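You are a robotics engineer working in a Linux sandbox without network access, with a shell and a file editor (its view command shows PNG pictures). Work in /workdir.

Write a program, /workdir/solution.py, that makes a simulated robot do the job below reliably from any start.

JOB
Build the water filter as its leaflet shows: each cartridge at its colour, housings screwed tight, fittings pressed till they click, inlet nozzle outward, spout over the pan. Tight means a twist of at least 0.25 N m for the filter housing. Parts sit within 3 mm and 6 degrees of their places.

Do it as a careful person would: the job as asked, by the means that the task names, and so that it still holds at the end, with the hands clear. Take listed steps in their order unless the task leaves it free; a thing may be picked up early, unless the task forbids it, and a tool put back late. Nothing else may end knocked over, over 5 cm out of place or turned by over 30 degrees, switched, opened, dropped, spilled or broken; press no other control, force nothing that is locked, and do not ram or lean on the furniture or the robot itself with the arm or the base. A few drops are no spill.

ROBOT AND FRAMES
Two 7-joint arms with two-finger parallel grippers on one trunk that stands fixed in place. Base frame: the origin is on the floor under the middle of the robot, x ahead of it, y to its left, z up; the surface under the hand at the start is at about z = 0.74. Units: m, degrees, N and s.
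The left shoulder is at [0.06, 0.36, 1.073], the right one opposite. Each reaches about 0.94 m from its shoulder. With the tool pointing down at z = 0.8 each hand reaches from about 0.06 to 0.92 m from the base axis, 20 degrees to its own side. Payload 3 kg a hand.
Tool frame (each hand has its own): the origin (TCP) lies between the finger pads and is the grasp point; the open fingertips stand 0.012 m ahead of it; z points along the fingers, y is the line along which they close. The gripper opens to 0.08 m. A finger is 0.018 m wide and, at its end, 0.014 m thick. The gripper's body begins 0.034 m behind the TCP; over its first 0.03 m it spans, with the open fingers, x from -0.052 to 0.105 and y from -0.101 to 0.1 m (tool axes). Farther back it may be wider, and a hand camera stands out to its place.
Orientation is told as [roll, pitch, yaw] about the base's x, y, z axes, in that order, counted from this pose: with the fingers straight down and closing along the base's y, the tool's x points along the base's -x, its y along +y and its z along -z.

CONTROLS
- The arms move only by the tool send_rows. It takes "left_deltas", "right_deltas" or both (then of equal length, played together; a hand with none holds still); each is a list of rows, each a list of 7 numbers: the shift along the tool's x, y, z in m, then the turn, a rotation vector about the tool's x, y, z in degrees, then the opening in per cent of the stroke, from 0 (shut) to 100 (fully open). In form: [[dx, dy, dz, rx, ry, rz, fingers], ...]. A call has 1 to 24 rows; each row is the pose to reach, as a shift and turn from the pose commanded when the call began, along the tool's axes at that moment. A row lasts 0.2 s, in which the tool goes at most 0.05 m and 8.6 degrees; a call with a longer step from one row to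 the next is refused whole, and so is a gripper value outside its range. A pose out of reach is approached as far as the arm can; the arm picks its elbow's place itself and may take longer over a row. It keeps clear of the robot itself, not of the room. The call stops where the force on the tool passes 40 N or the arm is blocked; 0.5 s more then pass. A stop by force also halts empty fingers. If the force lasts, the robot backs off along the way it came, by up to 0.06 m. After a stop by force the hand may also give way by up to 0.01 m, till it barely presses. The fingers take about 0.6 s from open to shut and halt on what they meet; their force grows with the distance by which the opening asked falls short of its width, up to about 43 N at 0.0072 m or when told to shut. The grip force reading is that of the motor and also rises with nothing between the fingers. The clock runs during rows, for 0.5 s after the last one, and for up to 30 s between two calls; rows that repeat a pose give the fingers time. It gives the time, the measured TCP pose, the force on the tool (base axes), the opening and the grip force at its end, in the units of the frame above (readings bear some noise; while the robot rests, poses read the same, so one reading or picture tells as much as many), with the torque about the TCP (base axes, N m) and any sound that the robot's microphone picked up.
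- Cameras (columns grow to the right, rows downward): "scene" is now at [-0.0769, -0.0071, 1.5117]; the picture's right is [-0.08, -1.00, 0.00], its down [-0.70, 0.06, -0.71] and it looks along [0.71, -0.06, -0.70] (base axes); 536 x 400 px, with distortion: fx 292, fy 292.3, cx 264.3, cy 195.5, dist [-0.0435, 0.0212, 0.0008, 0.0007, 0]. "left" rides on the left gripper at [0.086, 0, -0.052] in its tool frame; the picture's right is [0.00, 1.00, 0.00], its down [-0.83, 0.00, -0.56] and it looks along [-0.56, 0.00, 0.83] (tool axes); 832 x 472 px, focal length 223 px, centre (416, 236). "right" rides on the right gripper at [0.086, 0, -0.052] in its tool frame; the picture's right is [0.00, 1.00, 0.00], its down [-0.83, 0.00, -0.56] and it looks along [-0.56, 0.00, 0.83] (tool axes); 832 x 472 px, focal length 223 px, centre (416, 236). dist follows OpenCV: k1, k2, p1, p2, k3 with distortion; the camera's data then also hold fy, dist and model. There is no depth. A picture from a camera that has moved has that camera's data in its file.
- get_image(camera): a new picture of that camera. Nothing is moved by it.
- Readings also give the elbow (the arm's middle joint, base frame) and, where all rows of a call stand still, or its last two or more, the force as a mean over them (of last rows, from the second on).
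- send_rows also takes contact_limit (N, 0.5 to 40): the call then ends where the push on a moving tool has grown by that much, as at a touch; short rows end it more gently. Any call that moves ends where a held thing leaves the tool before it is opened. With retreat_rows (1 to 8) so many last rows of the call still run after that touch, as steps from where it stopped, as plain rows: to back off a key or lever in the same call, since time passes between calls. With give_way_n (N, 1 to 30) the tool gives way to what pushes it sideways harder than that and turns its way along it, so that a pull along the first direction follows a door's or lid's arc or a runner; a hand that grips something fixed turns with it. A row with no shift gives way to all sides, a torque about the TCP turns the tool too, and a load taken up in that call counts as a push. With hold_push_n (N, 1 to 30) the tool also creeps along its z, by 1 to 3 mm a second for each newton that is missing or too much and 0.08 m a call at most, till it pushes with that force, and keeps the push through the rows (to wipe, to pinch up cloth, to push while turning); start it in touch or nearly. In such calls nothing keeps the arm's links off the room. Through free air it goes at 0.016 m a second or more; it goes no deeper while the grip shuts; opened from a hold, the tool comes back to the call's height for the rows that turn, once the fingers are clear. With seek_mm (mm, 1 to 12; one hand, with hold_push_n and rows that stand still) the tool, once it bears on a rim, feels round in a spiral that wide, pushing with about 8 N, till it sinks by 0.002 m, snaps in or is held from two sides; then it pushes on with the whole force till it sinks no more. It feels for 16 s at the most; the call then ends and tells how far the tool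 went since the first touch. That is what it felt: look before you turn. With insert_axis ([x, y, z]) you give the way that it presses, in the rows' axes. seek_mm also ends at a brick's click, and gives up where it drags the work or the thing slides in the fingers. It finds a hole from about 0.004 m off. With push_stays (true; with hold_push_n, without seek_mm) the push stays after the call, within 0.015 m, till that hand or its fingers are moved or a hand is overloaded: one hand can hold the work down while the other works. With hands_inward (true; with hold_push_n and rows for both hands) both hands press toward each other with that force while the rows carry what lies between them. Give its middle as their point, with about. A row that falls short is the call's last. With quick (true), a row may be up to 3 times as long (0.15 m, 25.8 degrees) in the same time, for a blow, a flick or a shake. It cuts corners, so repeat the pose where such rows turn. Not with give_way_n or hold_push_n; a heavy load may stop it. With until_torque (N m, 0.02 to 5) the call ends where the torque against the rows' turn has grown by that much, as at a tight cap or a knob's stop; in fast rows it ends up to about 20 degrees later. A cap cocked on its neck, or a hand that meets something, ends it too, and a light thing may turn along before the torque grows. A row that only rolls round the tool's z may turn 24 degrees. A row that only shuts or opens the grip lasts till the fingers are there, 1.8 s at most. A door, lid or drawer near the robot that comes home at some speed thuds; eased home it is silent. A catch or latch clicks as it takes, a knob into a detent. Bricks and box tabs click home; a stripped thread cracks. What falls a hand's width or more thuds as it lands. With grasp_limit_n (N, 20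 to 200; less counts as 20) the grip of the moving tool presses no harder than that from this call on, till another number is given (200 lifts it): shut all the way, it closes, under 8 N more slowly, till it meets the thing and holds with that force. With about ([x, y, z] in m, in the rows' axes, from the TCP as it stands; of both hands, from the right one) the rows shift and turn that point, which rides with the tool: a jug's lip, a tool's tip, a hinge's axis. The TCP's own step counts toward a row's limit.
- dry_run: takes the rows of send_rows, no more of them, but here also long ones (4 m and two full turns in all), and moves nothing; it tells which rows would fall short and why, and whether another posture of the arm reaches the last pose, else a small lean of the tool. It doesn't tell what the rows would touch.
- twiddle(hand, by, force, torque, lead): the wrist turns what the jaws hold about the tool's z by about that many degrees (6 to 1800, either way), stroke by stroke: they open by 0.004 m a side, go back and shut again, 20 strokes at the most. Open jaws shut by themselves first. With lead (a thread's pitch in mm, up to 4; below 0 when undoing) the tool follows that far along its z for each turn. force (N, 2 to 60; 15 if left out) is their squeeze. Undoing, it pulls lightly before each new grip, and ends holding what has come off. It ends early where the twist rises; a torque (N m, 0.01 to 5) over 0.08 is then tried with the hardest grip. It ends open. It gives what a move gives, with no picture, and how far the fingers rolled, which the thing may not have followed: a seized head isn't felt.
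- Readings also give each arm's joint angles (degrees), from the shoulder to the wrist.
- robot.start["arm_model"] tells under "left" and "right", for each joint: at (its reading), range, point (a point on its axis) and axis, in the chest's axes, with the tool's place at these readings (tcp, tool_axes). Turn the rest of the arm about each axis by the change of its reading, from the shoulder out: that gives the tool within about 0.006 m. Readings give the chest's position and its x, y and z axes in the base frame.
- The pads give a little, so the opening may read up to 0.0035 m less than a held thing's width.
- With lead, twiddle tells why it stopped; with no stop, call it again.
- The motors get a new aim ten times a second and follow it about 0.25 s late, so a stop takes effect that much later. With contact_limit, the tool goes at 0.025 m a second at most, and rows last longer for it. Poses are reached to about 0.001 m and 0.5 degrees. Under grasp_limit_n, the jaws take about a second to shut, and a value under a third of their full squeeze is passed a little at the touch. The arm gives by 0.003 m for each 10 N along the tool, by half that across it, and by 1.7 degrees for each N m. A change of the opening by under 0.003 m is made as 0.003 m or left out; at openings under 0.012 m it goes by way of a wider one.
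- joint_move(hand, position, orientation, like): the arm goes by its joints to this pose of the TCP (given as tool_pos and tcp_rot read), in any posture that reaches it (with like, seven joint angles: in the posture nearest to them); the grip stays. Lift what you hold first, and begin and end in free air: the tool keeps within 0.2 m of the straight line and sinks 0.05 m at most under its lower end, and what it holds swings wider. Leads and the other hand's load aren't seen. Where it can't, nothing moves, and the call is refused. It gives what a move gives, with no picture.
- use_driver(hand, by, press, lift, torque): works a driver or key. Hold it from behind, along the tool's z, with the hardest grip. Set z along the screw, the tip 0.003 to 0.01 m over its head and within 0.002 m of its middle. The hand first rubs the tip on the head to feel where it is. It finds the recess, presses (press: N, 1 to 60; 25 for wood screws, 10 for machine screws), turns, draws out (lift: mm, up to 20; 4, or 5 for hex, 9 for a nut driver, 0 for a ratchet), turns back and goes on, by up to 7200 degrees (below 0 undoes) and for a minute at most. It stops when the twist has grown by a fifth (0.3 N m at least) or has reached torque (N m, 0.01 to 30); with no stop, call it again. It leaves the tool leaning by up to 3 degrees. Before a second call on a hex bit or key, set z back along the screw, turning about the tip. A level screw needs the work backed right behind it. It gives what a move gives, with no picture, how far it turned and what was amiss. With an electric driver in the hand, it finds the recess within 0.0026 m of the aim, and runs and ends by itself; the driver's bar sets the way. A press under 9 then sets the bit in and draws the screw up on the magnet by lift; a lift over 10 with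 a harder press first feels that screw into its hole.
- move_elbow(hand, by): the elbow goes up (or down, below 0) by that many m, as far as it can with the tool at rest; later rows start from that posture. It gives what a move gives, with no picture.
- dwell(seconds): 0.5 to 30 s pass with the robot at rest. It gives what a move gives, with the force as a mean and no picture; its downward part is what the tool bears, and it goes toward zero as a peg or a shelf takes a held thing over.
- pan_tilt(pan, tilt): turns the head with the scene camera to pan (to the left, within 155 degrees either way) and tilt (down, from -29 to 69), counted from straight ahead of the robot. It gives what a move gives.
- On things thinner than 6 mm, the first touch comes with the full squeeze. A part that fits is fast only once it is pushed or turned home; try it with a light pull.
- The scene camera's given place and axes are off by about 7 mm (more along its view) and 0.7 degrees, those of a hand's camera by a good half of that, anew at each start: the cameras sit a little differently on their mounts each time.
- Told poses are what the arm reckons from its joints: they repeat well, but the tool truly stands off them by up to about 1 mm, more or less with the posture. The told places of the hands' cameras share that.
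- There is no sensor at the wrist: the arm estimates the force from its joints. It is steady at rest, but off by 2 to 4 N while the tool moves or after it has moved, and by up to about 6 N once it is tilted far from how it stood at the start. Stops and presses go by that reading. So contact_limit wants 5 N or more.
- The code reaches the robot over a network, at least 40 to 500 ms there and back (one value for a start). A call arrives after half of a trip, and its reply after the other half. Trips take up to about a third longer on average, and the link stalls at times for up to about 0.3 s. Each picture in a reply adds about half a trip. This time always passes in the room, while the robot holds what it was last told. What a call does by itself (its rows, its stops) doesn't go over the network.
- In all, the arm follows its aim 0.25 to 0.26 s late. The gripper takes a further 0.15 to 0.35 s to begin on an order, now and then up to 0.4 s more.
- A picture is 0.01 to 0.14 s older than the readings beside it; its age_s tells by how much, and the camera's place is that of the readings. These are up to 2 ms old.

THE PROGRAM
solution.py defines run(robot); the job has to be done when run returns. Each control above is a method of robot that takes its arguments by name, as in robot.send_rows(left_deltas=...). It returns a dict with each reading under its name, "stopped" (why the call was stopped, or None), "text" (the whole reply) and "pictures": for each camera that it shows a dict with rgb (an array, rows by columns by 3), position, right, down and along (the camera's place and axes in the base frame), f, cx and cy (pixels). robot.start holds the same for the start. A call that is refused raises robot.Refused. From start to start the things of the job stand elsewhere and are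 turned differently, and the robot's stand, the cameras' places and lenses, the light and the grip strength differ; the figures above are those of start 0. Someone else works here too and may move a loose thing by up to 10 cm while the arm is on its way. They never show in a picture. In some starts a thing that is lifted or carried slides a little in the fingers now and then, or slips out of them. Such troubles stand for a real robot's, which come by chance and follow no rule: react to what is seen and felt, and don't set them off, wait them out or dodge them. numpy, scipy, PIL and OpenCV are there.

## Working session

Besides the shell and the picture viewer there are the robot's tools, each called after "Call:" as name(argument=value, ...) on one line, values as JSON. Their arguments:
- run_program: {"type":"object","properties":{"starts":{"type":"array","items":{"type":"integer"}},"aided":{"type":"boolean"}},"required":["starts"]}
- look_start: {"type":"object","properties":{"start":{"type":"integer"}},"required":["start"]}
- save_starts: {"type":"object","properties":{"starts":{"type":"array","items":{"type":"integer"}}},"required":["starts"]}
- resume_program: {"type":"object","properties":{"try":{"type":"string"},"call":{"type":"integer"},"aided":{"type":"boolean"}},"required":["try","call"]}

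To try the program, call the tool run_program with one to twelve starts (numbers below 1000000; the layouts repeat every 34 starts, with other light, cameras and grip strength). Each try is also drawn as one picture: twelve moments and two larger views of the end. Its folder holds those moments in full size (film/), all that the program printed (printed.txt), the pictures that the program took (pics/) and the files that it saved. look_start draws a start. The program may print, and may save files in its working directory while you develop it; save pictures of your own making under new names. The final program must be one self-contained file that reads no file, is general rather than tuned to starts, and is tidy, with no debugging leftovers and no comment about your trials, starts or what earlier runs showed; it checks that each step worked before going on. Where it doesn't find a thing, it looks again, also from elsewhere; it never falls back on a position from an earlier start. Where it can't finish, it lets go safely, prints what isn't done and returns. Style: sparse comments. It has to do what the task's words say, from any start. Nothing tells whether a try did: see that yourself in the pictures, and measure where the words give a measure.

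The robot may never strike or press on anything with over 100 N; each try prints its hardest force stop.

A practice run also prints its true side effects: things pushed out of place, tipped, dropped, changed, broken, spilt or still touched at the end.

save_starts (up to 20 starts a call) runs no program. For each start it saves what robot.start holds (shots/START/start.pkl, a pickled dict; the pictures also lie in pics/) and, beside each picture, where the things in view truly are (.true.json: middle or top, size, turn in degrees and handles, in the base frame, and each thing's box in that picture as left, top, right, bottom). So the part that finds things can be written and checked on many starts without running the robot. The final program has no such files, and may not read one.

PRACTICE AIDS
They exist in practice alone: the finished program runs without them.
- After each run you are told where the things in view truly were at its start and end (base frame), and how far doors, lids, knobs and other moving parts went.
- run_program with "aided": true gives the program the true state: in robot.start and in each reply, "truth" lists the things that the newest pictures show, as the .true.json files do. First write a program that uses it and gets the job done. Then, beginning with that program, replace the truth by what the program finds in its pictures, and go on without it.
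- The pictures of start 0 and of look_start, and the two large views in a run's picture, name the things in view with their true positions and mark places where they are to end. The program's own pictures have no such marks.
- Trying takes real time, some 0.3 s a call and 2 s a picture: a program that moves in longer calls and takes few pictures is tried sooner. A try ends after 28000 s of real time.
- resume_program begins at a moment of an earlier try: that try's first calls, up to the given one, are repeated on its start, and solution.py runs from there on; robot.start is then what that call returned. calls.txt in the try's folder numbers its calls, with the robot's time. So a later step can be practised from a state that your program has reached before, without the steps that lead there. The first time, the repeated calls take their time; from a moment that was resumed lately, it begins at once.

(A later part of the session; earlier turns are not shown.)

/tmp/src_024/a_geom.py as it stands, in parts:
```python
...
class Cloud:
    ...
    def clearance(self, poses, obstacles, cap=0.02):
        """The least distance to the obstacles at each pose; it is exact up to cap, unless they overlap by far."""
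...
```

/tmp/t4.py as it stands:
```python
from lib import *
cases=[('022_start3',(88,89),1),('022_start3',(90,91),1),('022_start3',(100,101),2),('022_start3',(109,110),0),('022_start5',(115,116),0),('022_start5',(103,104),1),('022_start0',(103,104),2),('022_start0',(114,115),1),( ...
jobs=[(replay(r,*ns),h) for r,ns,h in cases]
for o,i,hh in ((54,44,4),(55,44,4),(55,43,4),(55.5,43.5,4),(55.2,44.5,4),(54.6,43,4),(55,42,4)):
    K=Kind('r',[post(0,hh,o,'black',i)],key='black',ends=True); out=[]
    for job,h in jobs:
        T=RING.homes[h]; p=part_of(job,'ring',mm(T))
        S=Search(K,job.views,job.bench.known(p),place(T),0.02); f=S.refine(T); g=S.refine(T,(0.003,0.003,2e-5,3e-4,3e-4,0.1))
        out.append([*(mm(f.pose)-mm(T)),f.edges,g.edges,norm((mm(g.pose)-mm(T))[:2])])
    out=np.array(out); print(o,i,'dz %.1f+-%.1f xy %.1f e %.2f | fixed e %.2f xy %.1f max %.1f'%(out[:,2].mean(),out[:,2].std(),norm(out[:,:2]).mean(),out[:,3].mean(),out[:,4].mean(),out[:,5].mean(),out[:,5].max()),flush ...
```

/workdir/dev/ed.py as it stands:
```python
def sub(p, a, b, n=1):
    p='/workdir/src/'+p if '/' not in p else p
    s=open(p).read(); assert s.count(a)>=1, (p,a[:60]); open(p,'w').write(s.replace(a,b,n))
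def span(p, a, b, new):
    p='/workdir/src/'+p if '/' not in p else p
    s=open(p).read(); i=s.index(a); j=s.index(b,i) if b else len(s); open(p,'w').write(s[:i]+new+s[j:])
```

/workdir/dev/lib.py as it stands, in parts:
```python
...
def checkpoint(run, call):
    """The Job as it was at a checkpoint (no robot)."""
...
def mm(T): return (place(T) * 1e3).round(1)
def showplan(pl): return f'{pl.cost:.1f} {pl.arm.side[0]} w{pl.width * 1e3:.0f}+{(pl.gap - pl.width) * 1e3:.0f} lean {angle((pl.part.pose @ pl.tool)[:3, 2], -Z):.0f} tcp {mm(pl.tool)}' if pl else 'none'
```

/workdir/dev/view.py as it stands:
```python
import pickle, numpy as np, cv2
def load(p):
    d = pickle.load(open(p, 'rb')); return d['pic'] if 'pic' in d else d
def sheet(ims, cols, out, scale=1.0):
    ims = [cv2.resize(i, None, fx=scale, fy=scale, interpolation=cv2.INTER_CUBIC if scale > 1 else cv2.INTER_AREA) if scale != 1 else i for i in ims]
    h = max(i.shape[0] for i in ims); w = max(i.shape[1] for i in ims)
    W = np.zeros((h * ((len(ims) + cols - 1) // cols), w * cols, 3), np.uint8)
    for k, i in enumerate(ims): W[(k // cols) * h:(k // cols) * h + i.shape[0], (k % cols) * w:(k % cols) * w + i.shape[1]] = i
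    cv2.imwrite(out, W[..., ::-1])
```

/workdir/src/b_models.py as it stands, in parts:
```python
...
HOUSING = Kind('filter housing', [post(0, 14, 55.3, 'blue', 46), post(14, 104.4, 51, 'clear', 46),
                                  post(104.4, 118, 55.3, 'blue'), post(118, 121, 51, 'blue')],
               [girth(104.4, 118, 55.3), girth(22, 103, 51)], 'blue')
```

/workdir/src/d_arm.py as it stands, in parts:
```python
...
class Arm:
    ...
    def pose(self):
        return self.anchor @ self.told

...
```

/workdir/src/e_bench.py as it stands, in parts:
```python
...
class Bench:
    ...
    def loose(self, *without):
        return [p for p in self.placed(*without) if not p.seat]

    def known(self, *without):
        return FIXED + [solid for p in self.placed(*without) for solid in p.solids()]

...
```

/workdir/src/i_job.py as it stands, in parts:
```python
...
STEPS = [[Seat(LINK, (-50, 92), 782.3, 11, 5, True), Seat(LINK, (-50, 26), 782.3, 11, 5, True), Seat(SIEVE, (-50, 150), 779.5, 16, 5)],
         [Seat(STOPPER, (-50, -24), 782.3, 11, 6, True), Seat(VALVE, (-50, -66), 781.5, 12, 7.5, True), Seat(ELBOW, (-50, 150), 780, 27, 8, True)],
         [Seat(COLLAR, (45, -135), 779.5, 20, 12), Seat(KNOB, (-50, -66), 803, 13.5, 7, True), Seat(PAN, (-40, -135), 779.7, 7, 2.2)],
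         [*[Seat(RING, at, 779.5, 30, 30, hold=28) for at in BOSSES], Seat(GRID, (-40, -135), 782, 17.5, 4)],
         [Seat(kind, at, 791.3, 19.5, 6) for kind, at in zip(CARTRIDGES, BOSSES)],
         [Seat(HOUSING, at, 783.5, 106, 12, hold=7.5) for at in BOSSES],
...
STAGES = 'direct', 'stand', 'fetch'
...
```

```bash
cd /workdir; cat dev/t4.py; cat src/a_geom.py; ls runs/025_start4/ck* | tail -1
```

```text
from lib import *
for a in sys.argv[1:]:
    run,ck,name=a.split(':'); job=checkpoint(run,int(ck)); p=[q for q in job.bench.loose() if q.kind.name.endswith(name)][0]; seat=[s for st in STEPS for s in st if s.kind is p.kind][0]
    print(run,mm(p.pose),p.pose[2,:3],len(p.failed)); p.failed=[]
    for st in STAGES:
        t=time.time(); pl=getattr(job,st)(p,seat,job.bench.known(p)); print('  ',st,showplan(pl),'%.1fs'%(time.time()-t))
import collections
import contextlib
import copy
import itertools

import cv2
import numpy as np
from scipy import ndimage
from scipy.spatial.transform import Rotation

# Geometry. Poses are 4x4 matrices, single or stacked; shapes are written in mm and held in m.

X, Y, Z = np.eye(3)
SAME = np.eye(4)
RANDOM = np.random.default_rng(0)


def norm(v):
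    return np.linalg.norm(v, axis=-1)


def unit(v):
    return v / (norm(v)[..., None] + 1e-12)


def frame(R=np.eye(3), p=(0, 0, 0)):
    T = np.tile(SAME, np.broadcast_shapes(np.shape(R)[:-2], np.shape(p)[:-1]) + (1, 1))
    T[..., :3, :3], T[..., :3, 3] = R, p
    return T


def place(T):
    return T[..., :3, 3]


def shift(*p):
    return frame(p=p[0] if len(p) == 1 else p)


def lifted(poses, height):
    return shift(Z * np.asarray(height)[..., None]) @ poses


def spin(vector):
    vector = np.asarray(vector, float)
    return frame(Rotation.from_rotvec(vector.reshape(-1, 3)).as_matrix().reshape(*vector.shape, 3))


def turn(axis, degrees):
    return spin(unit(np.asarray(axis, float)) * np.radians(degrees)[..., None])


def inverse(T):
    R = T[..., :3, :3].swapaxes(-1, -2)
    return frame(R, -(R @ T[..., :3, 3:])[..., 0])


def apply(T, points):
    return np.asarray(points) @ T[..., :3, :3].swapaxes(-1, -2) + (place(T) if T.ndim == 2 else place(T)[..., None, :])


def rotvec(T):
    return Rotation.from_matrix(T[..., :3, :3].reshape(-1, 3, 3)).as_rotvec().reshape(*T.shape[:-2], 3)


def angle(a, b):
    return np.degrees(np.arccos(np.clip((unit(a) * unit(b)).sum(-1), -1, 1)))


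def swing(a, b):
    """The smallest turn that takes direction a to direction b."""
    return turn(np.cross(a, b) + 1e-9 * np.cross(a, [0.6, 0.8, 1e-3]), angle(a, b))


def about(point, T):
    return shift(point) @ T @ shift(-np.asarray(point))


def nudge(T, step):
    """T shifted by step[:3] and turned about its own origin by step[3:], along the outer axes."""
    return shift(step[..., :3]) @ about(place(T), spin(step[..., 3:])) @ T


def between(a, b, share):
    step = np.r_[place(b) - place(a), rotvec(b @ inverse(a))]
    return nudge(a, np.asarray(share)[..., None] * step)


def spread(half, step):
    n = max(1, int(2 * half / step))
    return (np.arange(n) + 0.5) / n * 2 - 1


def circle(radius, step, least=6):
    a = np.linspace(0, 2 * np.pi, max(least, int(2 * np.pi * radius / step)), endpoint=False)
    return np.c_[np.cos(a), np.sin(a), a * 0]


class Solid:
    """A box, or a cylinder along its own z that may be hollow."""

    def __init__(self, pose, half, colour, is_round=False, bore=0.0):
        self.pose, self.half, self.colour, self.is_round, self.bore = pose, np.array(half), colour, is_round, bore

    def moved(self, T):
        return Solid(T @ self.pose, self.half, self.colour, self.is_round, self.bore)

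    def local(self, points):
        return (points - place(self.pose)) @ self.pose[:3, :3]

    def corners(self):
        return apply(self.pose, self.half * list(itertools.product((-1, 1), repeat=3)))

    def distance(self, points):
        x, y, z = np.moveaxis(self.local(points), -1, 0)
        if self.is_round:
            radius = np.sqrt(x * x + y * y)
            x, y = np.maximum(radius - self.half[0], (self.bore or -1) - radius), -1
        else:
            x, y = abs(x) - self.half[0], abs(y) - self.half[1]
        z = abs(z) - self.half[2]
        outside = np.sqrt(np.maximum(x, 0) ** 2 + np.maximum(y, 0) ** 2 + np.maximum(z, 0) ** 2)
        return outside + np.minimum(np.maximum(np.maximum(x, y), z), 0)

    def cast(self, eye, rays, shrink=0.0):
        """The multiple of each ray at which it first meets the solid, or infinity."""
        o = np.moveaxis(self.local(eye), -1, 0)
        d = np.moveaxis(rays @ self.pose[:3, :3], -1, 0) + 1e-12
        half, enter, leave = self.half - shrink, -np.inf, np.inf
        for k in (2,) if self.is_round else (0, 1, 2):
            middle, span = -o[k] / d[k], half[k] / abs(d[k])
            enter, leave = np.maximum(enter, middle - span), np.minimum(leave, middle + span)
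        if self.is_round:
            square = d[0] ** 2 + d[1] ** 2
            middle = -(o[0] * d[0] + o[1] * d[1]) / square
            miss = o[0] ** 2 + o[1] ** 2 - middle ** 2 * square
            span = np.sqrt(np.maximum(half[0] ** 2 - miss, 0) / square)
            enter, leave = np.maximum(enter, middle - span), np.minimum(leave, middle + span)
            if self.bore:
                span = np.sqrt(np.maximum((self.bore + shrink) ** 2 - miss, 0) / square)
                enter = np.where(abs(enter - middle) < span, middle + span, enter)
        return np.where((enter < leave) & (enter > 0), enter, np.inf)

    def outline(self, eye, step):
        """Points and directions along the edges and the silhouette, hidden ones too."""
        points, along = [], []
        if self.is_round:
            for radius, end in itertools.product(filter(None, (self.half[0], self.bore)), (-1, 1)):
                ring = circle(radius, step, 12)
                points.append(ring * radius + Z * end * self.half[2])
                along.append(np.cross(Z, ring))
            o, t = self.local(eye), spread(self.half[2], step)
            for side in (-1, 1):
                a = np.arctan2(o[1], o[0]) + side * np.arccos(min(1, self.half[0] / (np.hypot(o[0], o[1]) + 1e-9)))
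                points.append(np.c_[t * 0 + np.cos(a), t * 0 + np.sin(a), t] * self.half)
                along.append(np.tile(Z, (len(t), 1)))
        else:
            for k, u, v in itertools.product(range(3), (-1, 1), (-1, 1)):
                t = spread(self.half[k], step)
                points.append(np.roll(np.c_[t, t * 0 + u, t * 0 + v], k, 1) * self.half)
                along.append(np.tile(np.eye(3)[k], (len(t), 1)))
        return apply(self.pose, np.vstack(points)), np.vstack(along) @ self.pose[:3, :3].T

    def patches(self, step):
        """Middles of small pieces of the surface, and their outward areas."""
        points, areas, (a, _, h) = [], [], self.half
        if self.is_round:
            heights = spread(h, step) * h
            for (radius, side), z in itertools.product(((a, 1), (self.bore, -1))[:1 + bool(self.bore)], heights):
                ring = circle(radius, step)
                points.append(ring * radius + Z * z)
                areas.append(ring * side * 4 * np.pi * radius * h / len(ring) / len(heights))
            radii = (a + self.bore) / 2 + spread((a - self.bore) / 2, step) * (a - self.bore) / 2
            for radius, end in itertools.product(radii, (-1, 1)):
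                ring = circle(radius, step, 3)
                points.append(ring * radius + Z * end * h)
                areas.append(ring * 0 + Z * end * 2 * np.pi * radius * (a - self.bore) / len(ring) / len(radii))
        else:
            for k, end in itertools.product(range(3), (-1, 1)):
                _, b, c = np.roll(self.half, -k)
                face = np.roll(list(itertools.product([end], spread(b, step), spread(c, step))), k, 1)
                points.append(face * self.half)
                areas.append(face * 0 + np.eye(3)[k] * end * 4 * b * c / len(face))
        return apply(self.pose, np.vstack(points)), np.vstack(areas) @ self.pose[:3, :3].T


def rod(a, b, diameter, colour='', bore=0.0):
    a, b = np.array(a) / 1e3, np.array(b) / 1e3
    half = diameter / 2e3, diameter / 2e3, norm(b - a) / 2
    return Solid(shift((a + b) / 2) @ swing(Z, unit(b - a)), half, colour, True, bore / 2e3)


def post(z0, z1, diameter, colour='', bore=0.0, at=(0, 0)):
    return rod((*at, z0), (*at, z1), diameter, colour, bore)


def block(xs, ys, zs, colour=''):
    bounds = np.array([xs, ys, zs]) / 1e3
    return Solid(shift(bounds.mean(1)), abs(bounds[:, 1] - bounds[:, 0]) / 2, colour)


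def moved(T, solids):
    return [solid.moved(T) for solid in solids]


def distance(solids, points):
    return np.min([solid.distance(points) for solid in solids], 0)


def cast(solids, eye, rays, shrink=0.0):
    return np.min([solid.cast(eye, rays, shrink) for solid in solids], 0)


class Cloud:
    """Points all over some solids, in small groups, for testing many poses against obstacles at once."""

    def __init__(self, solids, step):
        points = np.vstack([p for s in solids for p in (s.patches(step)[0], s.outline(X, step)[0])])
        self.points = points[distance(solids, points) > -1e-4]
        groups = [self.points]
        while len(groups[0]) > 24:
            groups = [half for g in groups for half in np.array_split(g[g[:, np.ptp(g, axis=0).argmax()].argsort()], 2)]
        self.groups = np.array([np.resize(g, groups[0].shape) for g in groups])
        self.middles = self.groups.mean(1)
        self.radii = norm(self.groups - self.middles[:, None]).max(1)

    def clearance(self, poses, obstacles, cap=0.02):
        """The least distance to the obstacles at each pose; it is exact up to cap, unless they overlap by far."""
        poses = poses.reshape(-1, 4, 4)
        least, size = np.full(len(poses), cap), norm(self.points).max()
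        for solid in obstacles:
            near = np.flatnonzero((solid.distance(place(poses)) < size + least) & (least > min(cap, 0) - 0.002))
            if len(near):
                n, g = np.nonzero(solid.distance(apply(poses[near], self.middles)) < self.radii + least[near, None])
                np.minimum.at(least, near[n], solid.distance(apply(poses[near[n]], self.groups[g])).min(1))
        return least
runs/025_start4/ck0845.pkl
```

```bash
cd /workdir; cat dev/lib.py; cat dev/brief.sh dev/sum.sh dev/lg.sh
```

```text
import glob, pickle, os, time, sys
for _f in sorted(glob.glob('/workdir/src/[a-z]_*.py')): exec(compile(open(_f).read(), _f, 'exec'))
from view import sheet, load
np.set_printoptions(precision=3, suppress=True, linewidth=200)
CAM = frame(np.array([[0, 1, 0], [-0.8265, 0, -0.563], [-0.563, 0, 0.8265]]).T, (0.086, 0, -0.052))
class FakeArm:
    def __init__(s, side): s.side = side; s.mount = CAM; s.anchor = SAME; s.gap = 0.08; s.balance = np.ones(3)
def campose(P):
    u, _, v = np.linalg.svd(np.c_[P['right'], P['down'], P['along']]); return frame(u @ v, P['position'])
def toolpose(r, side): return frame(Rotation.from_euler('xyz', r[side + '_tcp_rot'], degrees=True).as_matrix(), r[side + '_tool_pos']) @ DOWN
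def mkview(arm, d, fix=SAME):
    arm.gap = d.get('gap', 0.08); arm.told = d['pose'] if 'pose' in d else fix @ campose(d['pic']) @ inverse(CAM)
    v = View(arm, d['pic']); v.target = d.get('target'); return v
def cal(arm, views, key):
    f = f'/workdir/dev/cache/cal{key}.pkl'
    if not os.path.exists(f):
        e = calibrate(arm, views); pickle.dump((arm.mount, arm.anchor, arm.balance, e), open(f, 'wb'))
    arm.mount, arm.anchor, arm.balance, arm.e = pickle.load(open(f, 'rb'))
def session(s):
    d = f'/workdir/runs/007_start{s}'; st = pickle.load(open(d + '/start.pkl', 'rb')); out = {}
    for c in 'LR':
        arm = FakeArm(c)
        for f in sorted(glob.glob(f'{d}/{c}_*.pkl'), key=lambda f: f[-7:]): out.setdefault(f.split('_')[-2], []).append(mkview(arm, pickle.load(open(f, 'rb'))))
        cal(arm, [v for v in out['base'] if v.arm is arm], f's{s}{c}')
    for t in st['truth']: t['p'] = np.array(t['centre']) - place(st['S'])
    return st, out
SETS = {int(d.split('start')[1]): d for d in sorted(glob.glob('/workdir/runs/00[45]_start*')) if os.path.exists(d + '/R4.pkl')}
def survey(s):
    d = SETS[s]; st = pickle.load(open(d + '/start.pkl', 'rb')); out = []; r = pickle.load(open(f'/workdir/shots/{s}/start.pkl', 'rb'))
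    for c, side in zip('LR', ('left', 'right')):
        arm = FakeArm(c); fix = toolpose(r, side) @ CAM @ inverse(campose(r['pictures'][side]))
        vs = [mkview(arm, pickle.load(open(f'{d}/{c}{k}.pkl', 'rb')), fix) for k in range(5)]; cal(arm, vs, f'{s}{c}'); out += vs
    st['S'] = shift(st['C'] - [0.0005, 0, 0])
    for t in st['truth']: t['p'] = np.array(t['centre']) - place(st['S'])
    return st, out
def outline_px(v, solids, T, step=0.001):
    eye = apply(inverse(T), place(v.pose)); P = np.vstack([s.outline(eye, step)[0] for s in solids])
    ok = (cast(solids, eye, P - eye, 1e-4) > 0.999) & (distance(solids, P) > -1e-4); P = apply(T, P[ok]); return P[apply(inverse(v.pose), P)[:, 2] > 0.01]
def draw(v, solids, T, half=None, size=240, step=0.001, centre=None):
    P = outline_px(v, solids, T, step); c = place(T) if centre is None else np.array(centre); eye = place(v.pose)
    half = half or (norm(P - c).max() * 1.25 if len(P) else 0.03)
    a = unit(c - eye); r = unit(np.cross(a, Z + 0.05 * X)); d = np.cross(a, r); t = np.linspace(-half, half, size)
    im = cv2.remap(v.rgb, v.project(c + t[None, :, None] * r + t[:, None, None] * d).astype(np.float32), None, cv2.INTER_CUBIC)
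    Q = eye + (P - eye) * (norm(c - eye) / ((P - eye) @ a))[:, None] - c
    uv = np.round((np.c_[Q @ r, Q @ d] / half + 1) / 2 * (size - 1)).astype(int); uv = uv[((uv >= 0) & (uv < size)).all(1)]
    im[uv[:, 1], uv[:, 0]] = (0, 255, 0); return im
def overlay(v, items, step=0.002):
    im = v.rgb.copy()
    for solids, T in items:
        uv = np.round(v.project(outline_px(v, solids, T, step))).astype(int); uv = uv[((uv >= 0) & (uv < v.size)).all(1)]; im[uv[:, 1], uv[:, 0]] = (0, 255, 0)
    return im
def label(im, text):
    im = np.ascontiguousarray(im)
    for k, t in enumerate(text.split('\n')):
        cv2.putText(im, t, (2, 11 + 12 * k), 0, 0.38, (0, 0, 0), 3); cv2.putText(im, t, (2, 11 + 12 * k), 0, 0.38, (255, 255, 0), 1)
    return im
def show(S,f,w,size=300):
    kind=S.kind; rel=inverse(w.pose)@f.pose
    P,n,off,st=w.edges(kind.seen,rel,1.5); m=np.minimum(2*st,1)*np.exp(-(off/0.8)**2)
    c=w.view.project(place(f.pose)[None])[0]; uv=w.view.pixels(apply(rel,P)); h=abs(uv-c).max()*1.2
    M=np.array([[size/2/h,0,size/2-c[0]*size/2/h],[0,size/2/h,size/2-c[1]*size/2/h]])
    im=cv2.warpAffine((255*(w.view.rgb/255.)**0.7).astype(np.uint8),M,(size,size),flags=cv2.INTER_CUBIC)
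    for (u,v),k in zip(uv@M[:,:2].T+M[:,2],m): cv2.circle(im,(int(u),int(v)),1,(int(255*(1-k)),int(255*k),0),-1)
    return im
ims=[]
KINDS={k.name:k for k in LARGE+SMALL}
def loadv(f):
    d=pickle.load(open(f,'rb')); a=FakeArm('x'); a.anchor,a.mount,a.balance,a.told,a.gap=d['anchor'],d['mount'],d['balance'],d['tool'],d['gap']
    L=d['lens']; v=View(a,dict(rgb=d['rgb'],f=L[0,0],cx=L[0,2]+0.5,cy=L[1,2]+0.5)); v.parts=[(KINDS[n],(a.anchor@a.told@T if h else T)) for n,T,h in d['parts'] if T is not None]; v.name=os.path.basename(f)[:-4]; return v
def crop(v,c,half=0.04,size=400,lines=False):
    im=draw(v,[s for k,T in v.parts for s in moved(T,k.solids) if norm(place(T)-c)<half*1.5]+SOCKETS if lines else ROOM[3:],SAME,half,size,centre=c); return label((255*(im/255.)**0.8).astype(np.uint8),v.name)
def RUN(r): return glob.glob(f'/workdir/runs/{r}')[0] if '_' in r else None
class RArm(FakeArm):
    load = None
    pose = property(lambda s: s.anchor @ s.told)
    def look(s): return s.view
def replay(run, n, *more):
    """A Lookout as it was at view n; job.views has that view and the more."""
    job = Job.__new__(Job); job.bench = Bench(); job.views = []
    for k in (n, *more)[::-1]:
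        d = pickle.load(open(f'/workdir/runs/{run}/v{k:03d}.pkl', 'rb')); a = RArm(d['side'])
        a.anchor, a.mount, a.balance, a.told, a.gap = d['anchor'], d['mount'], d['balance'], d['tool'], d['gap']
        L = d['lens']; a.view = View(a, dict(rgb=cv2.imdecode(d['png'], 1), f=L[0, 0], cx=L[0, 2] + 0.5, cy=L[1, 2] + 0.5)); a.view.n = k; job.views.insert(0, a.view)
    for p, (_, T, h) in zip(job.bench.parts, d['parts']):
        p.pose, p.held = T, h
        if h: a.load = p
    job.arm, job.arms = a, [a]
    return job
def bright(im, g=0.75): return (255 * (im / 255.) ** g).astype(np.uint8)
def part_of(job, name, near=None):
    ps = [p for p in job.bench.parts if name in p.kind.name and p.pose is not None]
    return min(ps, key=lambda p: norm(place(job.where(p)) - np.array(near) / 1e3)) if near is not None else ps[0]
def checkpoint(run, call):
    """The Job as it was at a checkpoint (no robot)."""
    d = pickle.load(open(f'/workdir/runs/{run}/ck{call:04d}.pkl', 'rb'))
    class R: start = d['start']
    job = Job(R); parts = job.bench.parts; seats = [s for step in STEPS for s in step]
    for a, s in zip(job.arms, d['arms']): vars(a).update({'datum': s['anchor'], **s})
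    for p, s in zip(parts, d['parts']): vars(p).update(s)
    job.arm = job.arms[d['arm']]
    for k, v in d['done'].items(): parts[v].seat = seats[k]
    return job
def mm(T): return (place(T) * 1e3).round(1)
def showplan(pl): return f'{pl.cost:.1f} {pl.arm.side[0]} w{pl.width * 1e3:.0f}+{(pl.gap - pl.width) * 1e3:.0f} lean {angle((pl.part.pose @ pl.tool)[:3, 2], -Z):.0f} tcp {mm(pl.tool)}' if pl else 'none'
#!/bin/bash
# only the seats that had trouble or extra steps
for r in "$@"; do echo "--- $r"; dev/sum.sh $r | grep -v "^MISSING \[\]" | grep "<\|MR\|SEARCH\| P\| C\|CUT\|END\|Error\|MISSING\|SCR.*SCR" | sed 's/ off \[.*\] turn/ /; s/(c\([0-9]*\))/\1/g; s/part slipped out of the fingers/slip/g; s/filter housing/hous/g; s/arm was stopped on its way: stopped in/stopped/g' | cut -c1-${W:-520}; done
#!/bin/bash
# compact story of a run: one line per seat
awk '/^ TAKE/ {printf " %s:%s(%s)", substr($2,1,1), ($3 ~ /sediment|carbon|mineral|link|spout/ && $4 !~ /collar/ ? substr($3,1,5) : substr($4,1,5)), $(NF-3); next}
/^ PRESS/ {printf " P"} /^ CENTRE/ {printf " C"} /^ SCREW/ {printf " SCR"} /^ SEARCH/ {printf " SEARCH"} /^ MAKE_ROOM/ {printf " MR"}
/^ TROUBLE/ {s=$0; sub(/ TROUBLE (the )?/,"",s); printf " <%s>", substr(s,1,44)}
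/^DONE/ {s=$0; sub(/DONE [a-z]+ /,"",s); sub(/ t[0-9.]+ r.*/,"",s); gsub(/ +/," ",s); print " => " s}
/^(MISSING|CUT|END|Traceback|[A-Za-z]*Error)/ {print}' /workdir/runs/$1/log.txt | sed 's/(\[/(/g'
#!/bin/bash
# lg.sh RUN level(0 top,1 skills,2 fits,3 details,4 calls) [from call] [to call]
awk -v L=${2:-1} -v A=${3:-0} -v B=${4:-99999} '{ if (match($0,/\[c[0-9]+ /)) c=substr($0,RSTART+2,RLENGTH-3)+0; else if (match($0,/^    c[0-9]+ /)) c=substr($0,6,RLENGTH-6)+0; match($0,/^ */); if (c>=A && c<=B && (RLENGTH<=L || (L>=2 && $0 ~ /! / && $0 !~ /touch/))) print }' /workdir/runs/$1/log.txt | cut -c1-${W:-260}
```

```bash
cd /workdir; cat > dev/t9.py <<'E'
from lib import *
import tracemalloc, resource
job=checkpoint('025_start4',845); p=min([q for q in job.bench.loose() if q.kind is HOUSING],key=lambda q:-q.pose[0,3]); seat=STEPS[4][2]
print(mm(p.pose), resource.getrusage(0).ru_maxrss/1e3)
tracemalloc.start()
for st in STAGES:
    tracemalloc.reset_peak(); t=time.time(); pl=getattr(job,st)(p,STEPS[5][0],job.bench.known(p)); print(st,showplan(pl),'%.1fs'%(time.time()-t), tracemalloc.get_traced_memory()[1]/1e6)
print(resource.getrusage(0).ru_maxrss/1e3)
E
dev/py dev/t9.py; cat src/d_arm.py
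```

```text
[212.9 169.5 767.6] 98.872
direct 5.6 l w51+16 lean 17 tcp [-1.1 -7.9 16.3] 6.2s 835.473773
stand 5.5 l w51+16 lean 17 tcp [-1.1 -7.9 16.3] 6.4s 835.694379
fetch 3.9 l w51+10 lean 15 tcp [-0.8 -5.9 30.6] 5.8s 759.44025
920.1


# The arms.

DOWN = frame(np.diag([-1.0, 1.0, -1.0]))
EASY = np.radians([0, 20, 0, 100, 0, 60, -45])
REST = np.array([0.3, 0.36, 1.15])
PALM_CLOUD = Cloud(PALM, 0.01)
FINGER_CLOUD = Cloud(fingers(0)[4:], 0.004)


class Trouble(Exception):
    """A step didn't go as it should."""


def hand_clearance(poses, gaps, obstacles, cap=0.02):
    """Room round the hand at each pose; its body counts as 2 mm thicker than it is."""
    room = PALM_CLOUD.clearance(poses, obstacles, cap + 0.002) - 0.002
    free = room > min(cap, 0) - 0.002
    out = np.broadcast_to(shift(np.multiply.outer(gaps, Y / 2)), poses.shape)[free]
    sides = np.array([poses[free] @ out, poses[free] @ turn(Z, 180) @ out])
    room[free] = np.minimum(room[free], FINGER_CLOUD.clearance(sides, obstacles, cap).reshape(2, -1).min(0))
    return room


class Arm:
    """One arm. Its anchor turns the poses it tells into the frame of the filter's base, and its datum is that anchor as calibrated.

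    Its mount is the camera's pose on the tool.
    """

    def __init__(self, robot, side):
        self.robot, self.side, self.sign = robot, side, 1 if side == 'left' else -1
        model, picture = robot.start['arm_model'][side], robot.start['pictures'][side]
        chest = frame(np.array(robot.start['chest axes']).T, robot.start['chest position'])
        self.zero, self.limits = np.radians(model['at']), np.radians(model['range']).T
        self.limits[0, 3] = np.radians(30)
        self.pivots, self.axes = apply(chest, model['point']), unit(np.array(model['axis']) @ chest[:3, :3].T)
        self.tool = chest @ frame(np.array(model['tool_axes']).T, model['tcp'])
        self.read(robot.start)
        u, _, v = np.linalg.svd(np.c_[picture['right'], picture['down'], picture['along']])
        self.anchor = self.datum = SAME
        self.mount, self.balance = inverse(self.told) @ frame(u @ v, picture['position']), np.ones(3)
        self.aim, self.opening, self.load, self.width, self.clicks = self.told, self.gap, None, 0.0, 0

    @property
    def pose(self):
        return self.anchor @ self.told

    def read(self, reply):
        get = lambda name: np.array(reply[f'{self.side}_{name}'])
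        self.told = frame(Rotation.from_euler('xyz', get('tcp_rot'), degrees=True).as_matrix(), get('tool_pos')) @ DOWN
        self.gap, self.q = float(get('finger_gap')), np.radians(get('joint angles'))
        self.stopped, self.text = reply['stopped'], reply['text']

    def chain(self, q):
        """Tool poses, and each joint's pivot and axis, for rows of joint angles."""
        T, pivots, axes = self.anchor, [], []
        for pivot, axis, change in zip(self.pivots, self.axes, (q - self.zero).T):
            K = np.cross(np.eye(3), axis)
            R = np.eye(3) + np.sin(change)[:, None, None] * K + (1 - np.cos(change))[:, None, None] * (K @ K)
            T = T @ frame(R, pivot - R @ pivot)
            pivots.append(T[:, :3, :3] @ pivot + place(T))
            axes.append(T[:, :3, :3] @ axis)
        return T @ self.tool, np.stack(pivots, 1), np.stack(axes, 1)

    def strain(self, q, easy=EASY):
        """How awkward postures are, and the slope of that."""
        weight = np.array([0.15, 0.1, 0.4, 0.1, 0.1, 0.1, 0.02])
        over = q - np.clip(q, self.limits[0] + 0.45, self.limits[1] - 0.45)
        return (weight * (q - easy) ** 2 + 6 * over ** 2).sum(-1), 2 * weight * (q - easy) + 12 * over

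    def converge(self, goals, q, easy=None):
        """Joint angles for the goals, going on from q and drawn toward an easy posture; NaN where there are none."""
        q = np.array(np.broadcast_to(q, (len(goals), 7)))
        for k in range(15 if easy is None else 40):
            tool, pivots, axes = self.chain(q)
            error = np.c_[place(goals) - place(tool), 0.3 * rotvec(goals @ inverse(tool))]
            J = np.concatenate([np.cross(axes, place(tool)[:, None] - pivots), 0.3 * axes], 2)
            pull = -0.25 * self.strain(q, easy)[1] if k < 30 and easy is not None else 0 * q
            rest = error - (pull[:, None] @ J)[:, 0]
            step = pull + (J @ np.linalg.solve(J.swapaxes(1, 2) @ J + 2e-4 * np.eye(6), rest[..., None]))[..., 0]
            step /= np.maximum(1, abs(step).max(1, keepdims=True) / 0.35)
            q = np.clip(q + step, *self.limits + [[0.1], [-0.1]])
        return np.where(norm(error)[:, None] < 0.001, q, np.nan)

    def balls(self, q):
        """Middles and radii of balls that cover the forearm and the wrist."""
        _, pivots, axes = self.chain(q)
        wrist, (forearm, across, down) = pivots[:, 5], -self.sign * axes[:, 4:].swapaxes(0, 1)
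        wrist = wrist + across * ((pivots[:, 6] - wrist) * across).sum(1, keepdims=True)
        head = pivots[:, 6] + down * ((wrist - pivots[:, 6]) * down).sum(1, keepdims=True)
        balls = [(pivots[:, 3], 0.11), *[(head + down * t, 0.047) for t in (-0.04, 0, 0.03)], ((head + wrist) / 2, 0.052),
                 *[(wrist + across * t, 0.054) for t in (-0.015, 0.02, 0.055, 0.085)],
                 *[(wrist - forearm * t + across * side, r) for t, side, r in
                   ((0.05, 0.083, 0.05), (0.1, 0.075, 0.048), (0.15, 0.055, 0.05), (0.2, 0.015, 0.064), (0.25, 0, 0.064), (0.31, 0, 0.07))]]
        return np.stack([middle for middle, _ in balls], 1), np.array([radius for _, radius in balls])

    def link_clearance(self, q, obstacles):
        middles, radii = self.balls(q)
        return (distance(obstacles, middles) - radii).min(1)

    def elbow_room(self, q):
        """How far the hand and the forearm keep from the upright column in which the other arm is parked."""
        middles, radii = self.balls(q)
        middles = np.concatenate([middles, place(self.chain(q)[0] @ shift(0, 0, -0.08))[:, None]], 1)
        return (norm((middles - apply(self.anchor, REST * (1, -self.sign, 1)))[..., :2]) - np.r_[radii, 0.11]).min(1) - 0.16

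    def postures(self, goals, obstacles):
        """The easiest posture for each goal and its cost, which is infinite where there is none."""
        seeds = np.radians([[0, 20, 0, 100, j5, 60, j7] for j5, j7 in ((0, -45), (60, -160), (-60, 70), (60, 70), (-60, -160))])
        best, least, left = np.zeros((len(goals), 7)), np.full(len(goals), np.inf), np.arange(len(goals))
        for elbow in (0, -1, 1):
            easy = EASY + np.eye(7)[2] * elbow
            q = self.converge(np.repeat(goals[left], len(seeds), 0), np.tile(seeds, (len(left), 1)), easy)
            found, q = np.isfinite(q[:, 0]), np.nan_to_num(q)
            room = np.minimum(self.link_clearance(q, obstacles), self.elbow_room(q))
            cost = np.where(found & (room > 0.003), self.strain(q)[0] + np.clip(1 - room / 0.02, 0, 1), np.inf)
            k = cost.reshape(len(left), -1).argmin(1) + np.arange(len(left)) * len(seeds)
            best[left], least[left] = q[k], cost[k]
            left = left[np.isinf(cost[k]) & found.reshape(len(left), -1).any(1)]
            if not len(left):
                break
        x, y, _ = place(inverse(self.anchor) @ goals).T
        across_the_chest = np.maximum(-self.sign * y - 0.05, 0) / 0.15 * np.clip((0.62 - x) / 0.2, 0, 1)
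        return best, least + 4 * across_the_chest ** 2

    def clearance(self, poses, obstacles, cap=0.02):
        room = hand_clearance(poses, max(self.gap, self.opening), obstacles, cap)
        if self.load:
            room = np.minimum(room, self.load.kind.cloud.clearance(poses @ self.load.pose, obstacles, cap))
        return room

    def call(self, control, aim=None, **arguments):
        """Use a control and keep track of the commanded pose, of clicks and of the load; True if the arm got there."""
        try:
            self.read(getattr(self.robot, control)(**arguments))
        except self.robot.Refused as refusal:
            raise Trouble(f'{control} was refused: {refusal}')
        arrived = not self.stopped and 'out of reach' not in self.text
        self.aim = aim if arrived and aim is not None else self.told
        self.clicks += any(line.startswith('heard') and ('snap' in line or 'click' in line) for line in self.text.splitlines())
        if self.load and ('left the tool' in (self.stopped or '') or self.gap < self.width / 2):
            self.let_go().lose()
            raise Trouble('the part slipped out of the fingers')
        return arrived

    def hold(self, part, pose):
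        self.load, self.width, part.pose, part.held = part, self.gap, pose, True

    def let_go(self):
        part, self.load = self.load, None
        part.pose, part.held = self.pose @ part.pose, False
        return part

    def slide(self, goal, step=0.02, **options):
        """Go straight to the goal, by that far a row; True if nothing stopped the arm."""
        start, goal = self.aim, inverse(self.anchor) @ goal
        n = int(max(norm(place(goal) - place(start)) / step, norm(rotvec(goal @ inverse(start))) / 0.1)) + 1
        for poses in np.array_split(between(start, goal, np.arange(1, n + 1) / n), (n + 23) // 24):
            steps = inverse(self.aim) @ poses
            rows = np.c_[place(steps), np.degrees(rotvec(steps)), np.full(len(steps), min(100, self.opening / 0.0008))]
            if not self.call('send_rows', poses[-1], **{self.side + '_deltas': rows.tolist()}, **options):
                return False
        return True

    def glide(self, goal, obstacles):
        """Go straight to the goal: briskly in free air, and feeling for a touch where room is short."""
        poses = between(self.pose, goal, np.linspace(0, 1, int(norm(place(goal) - place(self.pose)) / 0.004) + 2))
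        tight = ndimage.maximum_filter1d(self.clearance(poses, obstacles, 0.006) < 0.005, 3)[1:]
        for k in np.flatnonzero(np.r_[tight[1:] != tight[:-1], True]):
            if not self.slide(poses[k + 1], **({'step': 0.003, 'contact_limit': 9} if tight[k] else {})):
                raise Trouble(f'the arm was stopped on its way: {self.stopped}')

    def lower(self, goal, force):
        """Go down toward the goal, and past it, till the push reaches the force; how far above the goal that is."""
        end = lifted(goal, -0.005 - force * 0.00035)
        self.slide(end, max(0.0008, norm(place(end) - place(self.anchor @ self.aim)) / 23.5), contact_limit=force)
        return self.pose[2, 3] - goal[2, 3]

    def grip(self, opening):
        self.opening = opening
        self.slide(self.anchor @ self.aim)

    def look(self):
        self.call('dwell', self.aim, seconds=0.5)
        return View(self, self.robot.get_image(camera=self.side)['pictures'][self.side])

    def way_out(self, pose, obstacles):
        """The way up from a pose that has the most room, per unit of height, and how high it stays free."""
        rises = np.arange(0, 0.3, 0.008)
        ways = np.array([Z, Z - X * 0.4, Z - X, Z + Y * 0.5, Z - Y * 0.5, Z - X * 0.7 + Y, Z - X * 0.7 - Y, Z + X * 0.4])
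        rooms = []
        for way in ways:
            rooms.append(self.clearance(shift(np.outer(rises, way)) @ pose, obstacles, 0.008))
            if rooms[-1].min() >= min(0.006, rooms[-1][0] - 0.001):
                return way, np.inf
        k = np.argmax([room[1:].min() for room in rooms])
        tight = rooms[k] < min(0.0005, rooms[k][0] - 0.001)
        return ways[k], pose[2, 3] + rises[tight][0] - 0.008 if tight.any() else np.inf

    def route(self, goal, q, obstacles, least):
        """Poses and postures that lead to the goal through free air, above the least height but no higher than need be.

        The first and the last leg are straight; the joints turn evenly in those between.
        """
        ends, postures = np.array([self.pose, goal]), np.array([self.q, q])
        ways, ceilings = (np.array(x) for x in zip(*[self.way_out(end, obstacles) for end in ends]))
        tight = min(0.008, self.link_clearance(postures, obstacles).min() - 0.005)
        heights = sorted([0, *np.arange(0.8, 1.07, 0.02), 1.1, 1.15], key=lambda height: (height < least, abs(height - least)))
        for back, height in [(0, h) for h in heights] + list(itertools.product((0.1, 0.2, 0.3), (0.96, 1.02, 1.08, 1.15))):
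            raised = shift(ways * np.maximum(np.minimum(height, ceilings) - ends[:, 2, 3], 0)[:, None]) @ ends
            over = self.converge(raised, postures)
            if np.isnan(over).any():
                raised = shift(-0.4 * np.maximum(raised[:, 2, 3] - ends[:, 2, 3], 0)[:, None] * X) @ raised
                over = self.converge(raised, postures)
                legs = np.vstack([between(a, b, np.linspace(0.1, 1, 20)) for a, b in zip(ends, raised)])
                if np.isnan(over).any() or self.clearance(legs, obstacles).min() < 0.004:
                    continue
            drawn = self.converge(shift(-np.clip(raised[:, 0, 3] + 0.2, 0, back)[:, None] * X) @ raised, over)
            stops = np.array([over[0], *drawn[np.isfinite(drawn[:, 0]) & (back > 0)], over[1]])
            path = np.vstack([np.linspace(a, b, int(abs(b - a).max() / 0.025) + 2) for a, b in zip(stops, stops[1:])])
            poses = self.chain(path)[0]
            near = norm(place(poses)[:, None] - place(raised)) + 0.1 * norm(rotvec(poses[:, None] @ inverse(raised)))
            if self.link_clearance(path, obstacles).min() > tight and \
                    (self.clearance(poses, obstacles) >= np.minimum(0.004 + 0.3 * near.min(1), 0.014)).all():
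                return raised, stops
        return None, None

    def rise(self, obstacles, height=0.93):
        way, ceiling = self.way_out(self.pose, obstacles)
        if min(height, ceiling) > self.pose[2, 3] + 0.002:
            self.glide(shift(way * (min(height, ceiling) - self.pose[2, 3])) @ self.pose, obstacles)

    def escape(self, obstacles):
        """Rise; where that seems to be barred or is stopped, feel for a way up. Then draw away from the other arm."""
        with contextlib.suppress(Trouble):
            self.rise(obstacles)
        for way in (Z, unit(Z - self.pose[:3, 2]), unit(Z - X), Z):
            if self.pose[2, 3] < 0.9:
                self.slide(shift(way * min(0.92 - self.pose[2, 3], 0.2)) @ self.pose, 0.005, contact_limit=7)
        if self.elbow_room(self.q[None])[0] < 0.02:
            self.glide(shift(0, 0.12 * self.sign, 0) @ self.pose, obstacles)

    def fly(self, goal, q, obstacles, least=0.0):
        """Go to the place from which a straight leg leads down to the goal; False if there is no way."""
        raised, stops = self.route(goal, q, obstacles, least)
        if raised is None:
            return False
        if norm(place(raised[0]) - place(self.pose)) > 0.002:
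            self.glide(raised[0], obstacles)
        path = [p for a, b in zip(stops, stops[1:]) if abs(b - a).max() > 0.02
                for p in np.linspace(a, b, int(abs(b - a).max() / 1.2) + 2)[1:]] or stops[-1:]
        for pose, like in zip([*self.chain(np.array(path))[0][:-1], raised[1]], path):
            told = inverse(self.anchor) @ pose
            orientation = Rotation.from_matrix((told @ DOWN)[:3, :3]).as_euler('xyz', degrees=True)
            if not self.call('joint_move', told, hand=self.side, position=place(told).tolist(),
                             orientation=orientation.tolist(), like=np.degrees(like).tolist()):
                raise Trouble(f'the arm was stopped on its way: {self.stopped}')
        return True

    def reach(self, goals, costs, obstacles, height=0.0):
        """Go to that height above the cheapest of the goals that the arm can get to; which one that is."""
        ranked = np.argsort(costs)[:min(480, np.isfinite(costs).sum())]
        for order in (ranked[k:k + 60] for k in range(0, len(ranked), 60)):
            q, strain = self.postures(goals[order], obstacles)
            q = self.converge(lifted(goals[order], height), q)
            totals = np.nan_to_num(costs[order] + 0.5 * strain + 0.1 * abs(q - self.q).max(1), nan=np.inf, posinf=np.inf)
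            for k in np.argsort(totals)[:min(3, np.isfinite(totals).sum())]:
                goal = lifted(goals[order[k]], height)
                if self.fly(goal, q[k], obstacles):
                    if norm(place(goal) - place(self.pose)) > 0.002:
                        self.glide(goal, obstacles)
                    return order[k]
        raise Trouble('the place is out of reach')

    def solids(self):
        """The arm, roughly, as an obstacle for the other one."""
        pivots = self.chain(self.q[None])[1][0] * 1e3
        joints = [pivots[0], pivots[3], pivots[5], pivots[6]]
        return moved(self.pose, PALM + fingers(self.gap)) + [rod(a, b, 150, 'any') for a, b in zip(joints, joints[1:])]
```

```bash
cd /workdir; cat > /tmp/e.py <<'E'
from ed import sub, span
sub('a_geom.py', """        poses = poses.reshape(-1, 4, 4)
        least, size""", """        poses = poses.reshape(-1, 4, 4)
        if len(poses) > 3000:
            return np.concatenate([self.clearance(poses[k:k + 3000], obstacles, cap) for k in range(0, len(poses), 3000)])
        least, size""")
E
dev/py /tmp/e.py; dev/py dev/t9.py; dev/brief.sh 025_start{1,3,6,8,12,4,10,15,16,17}
```

```text
[212.9 169.5 767.6] 98.788
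direct 5.6 l w51+16 lean 17 tcp [-1.1 -7.9 16.3] 6.1s 128.292293
stand 5.5 l w51+16 lean 17 tcp [-1.1 -7.9 16.3] 6.5s 128.511847
fetch 3.9 l w51+10 lean 15 tcp [-0.8 -5.9 30.6] 5.7s 141.912186
238.14
--- 025_start1
 MR f:spout240 f:valve276 d:valve308 => valve  0.0 [c342
 s:elbow342 d:elbow376 <inlet elbow lies otherwise than it seemed> d:elbow398 => elbow  0.0 [c429
 d:ring595 P => ring  0.3 [c646
--- 025_start3
 MR MR <flush stopper can't be got at> SEARCH MR MR <flush stopper can't be got at> SEARCH MR MR <flush stopper can't be got at> SEARCH MR MR <flush stopper can't be got at> SEARCH MR MR <flush stopper can't be got at> SEARCH MR MR <flush stopper can't be got at> SEARCH MR MR <flush stopper can't be got at> SEARCH MR MR <flush stopper can't be got at> SEARCH MR MR <flush stopper can't be got at> SEARCH MR MR <flush stopper can't be got at> SEARCH MR MR <flush stopper can't be got at> SEARCH MR MR <flush stopper can
 f:elbow418 <there is no room for the fingers> f:elbow430 s:elbow460 d:elbow492 => elbow  0.0 [c522
 MR MR <flush stopper can't be got at> SEARCH MR MR <flush stopper can't be got at> SEARCH MR MR <flush stopper can't be got at>CUT SHORT
END [c621 t1699.4 r3872 u776]
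--- 025_start6
--- 025_start8
 f:link40 <fingers have missed the link tube> f:link58 <there is no room for the fingers> f:link69 d:link101 => tube  0.0 [c132
 MR MR <link tube can't be got at> SEARCH MR MR <link tube can't be got at> SEARCH MR MR <link tube can't be got at> SEARCH MR MR <link tube can't be got at> SEARCH MR MR <link tube can't be got at> SEARCH MR MR <link tube can't be got at> SEARCH MR MR <link tube can't be got at> SEARCH MR MR <link tube can't be got at> SEARCH MR MR <link tube can't be got at> SEARCH MR MR <link tube can't be got at> SEARCH MR MR <link tube can't be got at> SEARCH MR MR <link tube can't be got at> SEARCH d:sieve310 => sieve  0.3 [c
 MR MR <link tube can't be got at> SEARCH MR MR <link tube can't be got at>CUT SHORT
END [c429 t1266.0 r3738 u800]
--- 025_start12
 MR MR <link tube can't be got at> SEARCH MR MR <link tube can't be got at> SEARCH MR MR <link tube can't be got at> SEARCH MR MR <link tube can't be got at> SEARCH MR MR <link tube can't be got at> SEARCH MR MR <link tube can't be got at> SEARCH MR MR <link tube can't be got at> SEARCH MR MR <link tube can't be got at> SEARCH MR MR <link tube can't be got at> SEARCH MR MR <link tube can't be got at> SEARCH MR MR <link tube can't be got at> SEARCH MR MR <link tube can't be got at> SEARCH d:sieve284 => sieve  10.1 [
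 MR MR <link tube can't be got at> SEARCH MR MR <link tube can't be got at> SEARCH MR MR <link tube can't be got at> SEARCH MR MR <link tube can't be got at>CUT SHORT
END [c442 t1327.5 r3817 u829]
--- 025_start4
 f:stopp204 d:stopp239 P => stopper  0.0 [c292
 d:knob489 <tap knob isn't where it was> SEARCH d:knob522 => knob  0.0 [c554
 d:ring659 <slip> SEARCH d:ring692 => ring  0.8 [c729
--- 025_start10
 f:link74 s:link108 <fingers have missed the link tube> s:link125 <link tube isn't where it was> SEARCH s:link161 <joint_move was refused: it found no way ther> s:link193 d:link229 => tube  0.0 [c257
 d:ring563 <slip> SEARCH d:ring709 => ring  0.8 [c745
 d:ring782 <sealing ring isn't where it was> SEARCH
--- 025_start15
 f:valve263 <fingers have missed the tap valve> f:valve280 <tap valve lies otherwise than it seemed> s:valve305 d:valve339 => valve  0.0 [c367
 f:elbow367 <fingers have missed the inlet elbow> f:elbow384 <inlet elbow lies otherwise than it seemed> d:elbow411 <inlet elbow lies otherwise than it seemed> d:elbow442 <inlet elbow lies otherwise than it seemed> d:elbow493 => elbow  0.0 [c525
 d:grid743 <drip grid isn't where it was> SEARCH d:grid778 => grid  0.3 [c813
END [c1120 t3183.3 r4200 u592]
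--- 025_start16
 f:link40 <fingers have missed the link tube> f:link59 <link tube lies otherwise than it seemed> f:link88 <fingers have missed the link tube> f:link104 <there is no free way> f:link105 <there is no free way> f:link106 <there is no free way> f:link107 <there is no free way> f:link108 <there is no free way> f:link109 <there is no free way> f:link110 <there is no free way> f:link111 <there is no free way> f:link112 <there is no free way> f:link113 <there is no free way> f:link114 <there is no free way> f:link115 <ther
END [c117 t497.1 r1675 u313]
--- 025_start17
 f:link124 <fingers have missed the link tube> f:link142 <link tube lies otherwise than it seemed> MR
```

```bash
cd /workdir; W=150 dev/lg.sh 025_start12 2 70 110 | head -50; echo; W=150 dev/lg.sh 024_start12 2 70 130 | grep -v "INHAND\|LOCATE" | head -30
```

```text
  LOCATE v[14, 15] link tube (-159.7 60.0 747.9) -> (-159.7 60.4 747.6) tilt 90 turn 0.2 q 0.83 e 0.73 f 0.89 s 2.7 lead 1.00
== link tube (-50.0 92.0 797.7) [c73 t146.9 r624 u112]
  plan direct link tube (210.0 -193.9 747.6) tilt 90  none 0.7s
  plan direct link tube (-159.7 60.4 747.6) tilt 90  4.4 r w51+16 lean 15 1.6s
 TAKE direct link tube 4.4 r w51+16 lean 15 tcp (-8.0 0.0 9.6) [c73 t146.9 r627 u114]
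  LOCATE v[16, 17] link tube (-159.7 60.4 747.6) -> (-159.6 60.8 747.6) tilt 90 turn 0.2 q 0.83 e 0.73 f 0.94 s 2.5 lead 1.00
  INHAND v18 (-7.2 0.0 9.8) d [-0.4  0.  -0.8] r [-0.1  0.3 -0.1] #0 q 0.81 e 0.71 f 0.59 s 0.9 lead 1.00
 INSERT link tube [c91 t177.5 r644 u116]
  carried to (-50.0 92.0 797.7) tilt 0 lean 75 [c95 t186.8 r650 u116]
  INHAND v19 (-7.5 0.0 9.0) d [ 0.  -0.  -0.2] r [ 0.  -0.1  0. ] #0 q 0.94 e 0.84 f 0.81 s 0.9 lead 1.00
== link tube (-50.0 92.0 797.7) [c104 t203.9 r664 u117]
DONE link tube off [0. 0. 0.] turn 0.0 [c104 t203.9 r664 u117]
== link tube (-50.0 26.0 797.7) [c104 t203.9 r664 u117]
  plan direct link tube (210.0 -193.9 747.6) tilt 90  none 0.8s
  plan stand link tube (210.0 -193.9 747.6) tilt 90  none 0.8s
  plan fetch link tube (210.0 -193.9 747.6) tilt 90  none 5.8s
 MAKE_ROOM  [c104 t203.9 r671 u121]
  plan direct link tube (210.0 -193.9 747.6) tilt 90 w/o none 1.1s
  plan stand link tube (210.0 -193.9 747.6) tilt 90 w/o none 0.8s
  plan fetch link tube (210.0 -193.9 747.6) tilt 90 w/o 2.5 r w51+16 lean 7 1.9s
  plan direct link tube (210.0 -193.9 747.6) tilt 90 w/o none 0.8s
  plan stand link tube (210.0 -193.9 747.6) tilt 90 w/o none 0.8s
  plan fetch link tube (210.0 -193.9 747.6) tilt 90 w/o 2.5 r w51+16 lean 7 2.2s
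  plan stand spout (152.3 -185.9 829.9) tilt 2  none 0.0s
  plan fetch spout (152.3 -185.9 829.9) tilt 2  none 24.5s
 MAKE_ROOM  [c104 t203.9 r703 u137]
  plan stand spout (152.3 -185.9 829.9) tilt 2 w/o none 0.0s
  plan fetch spout (152.3 -185.9 829.9) tilt 2 w/o none 30.5s
 TROUBLE the link tube can't be got at
 RECOVER link tube [c104 t203.9 r734 u149]
== link tube (-50.0 26.0 797.7) [c105 t235.5 r744 u149]
 SEARCH link tube [c105 t235.5 r744 u149]

== link tube (-50.0 92.0 797.7) [c74 t146.2 r459 u85]
  plan direct link tube (209.7 -193.9 747.6) tilt 90  none 1.5s
  plan direct link tube (-160.7 59.5 747.6) tilt 90  4.4 r w51+16 lean 15 4.9s
 TAKE direct link tube 4.4 r w51+16 lean 15 tcp (-8.0 0.0 9.6) [c74 t146.2 r466 u87]
 INSERT link tube [c94 t182.9 r482 u89]
  carried to (-50.0 92.0 797.7) tilt 0 lean 75 [c98 t191.9 r487 u89]
    c105 209.0 r send_ {'contact_limit': 27} p=(-56.0 91.8 803.6) F=[-2.0, -6.0, 26.0] gap=49.7 ! ['heard: snap']
 TROUBLE the arm was stopped on its way: stopped in row 2 (right hand): the force on the tool changed by as much as was asked; the commanded pose now 
 RECOVER link tube [c107 t212.6 r500 u90]
== link tube (-50.0 92.0 797.7) [c109 t217.0 r502 u90]
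 PRESS link tube [c109 t217.0 r502 u90]
== link tube (-50.0 92.0 797.7) [c126 t248.6 r525 u92]
 PRESS link tube [c126 t248.6 r525 u92]
```

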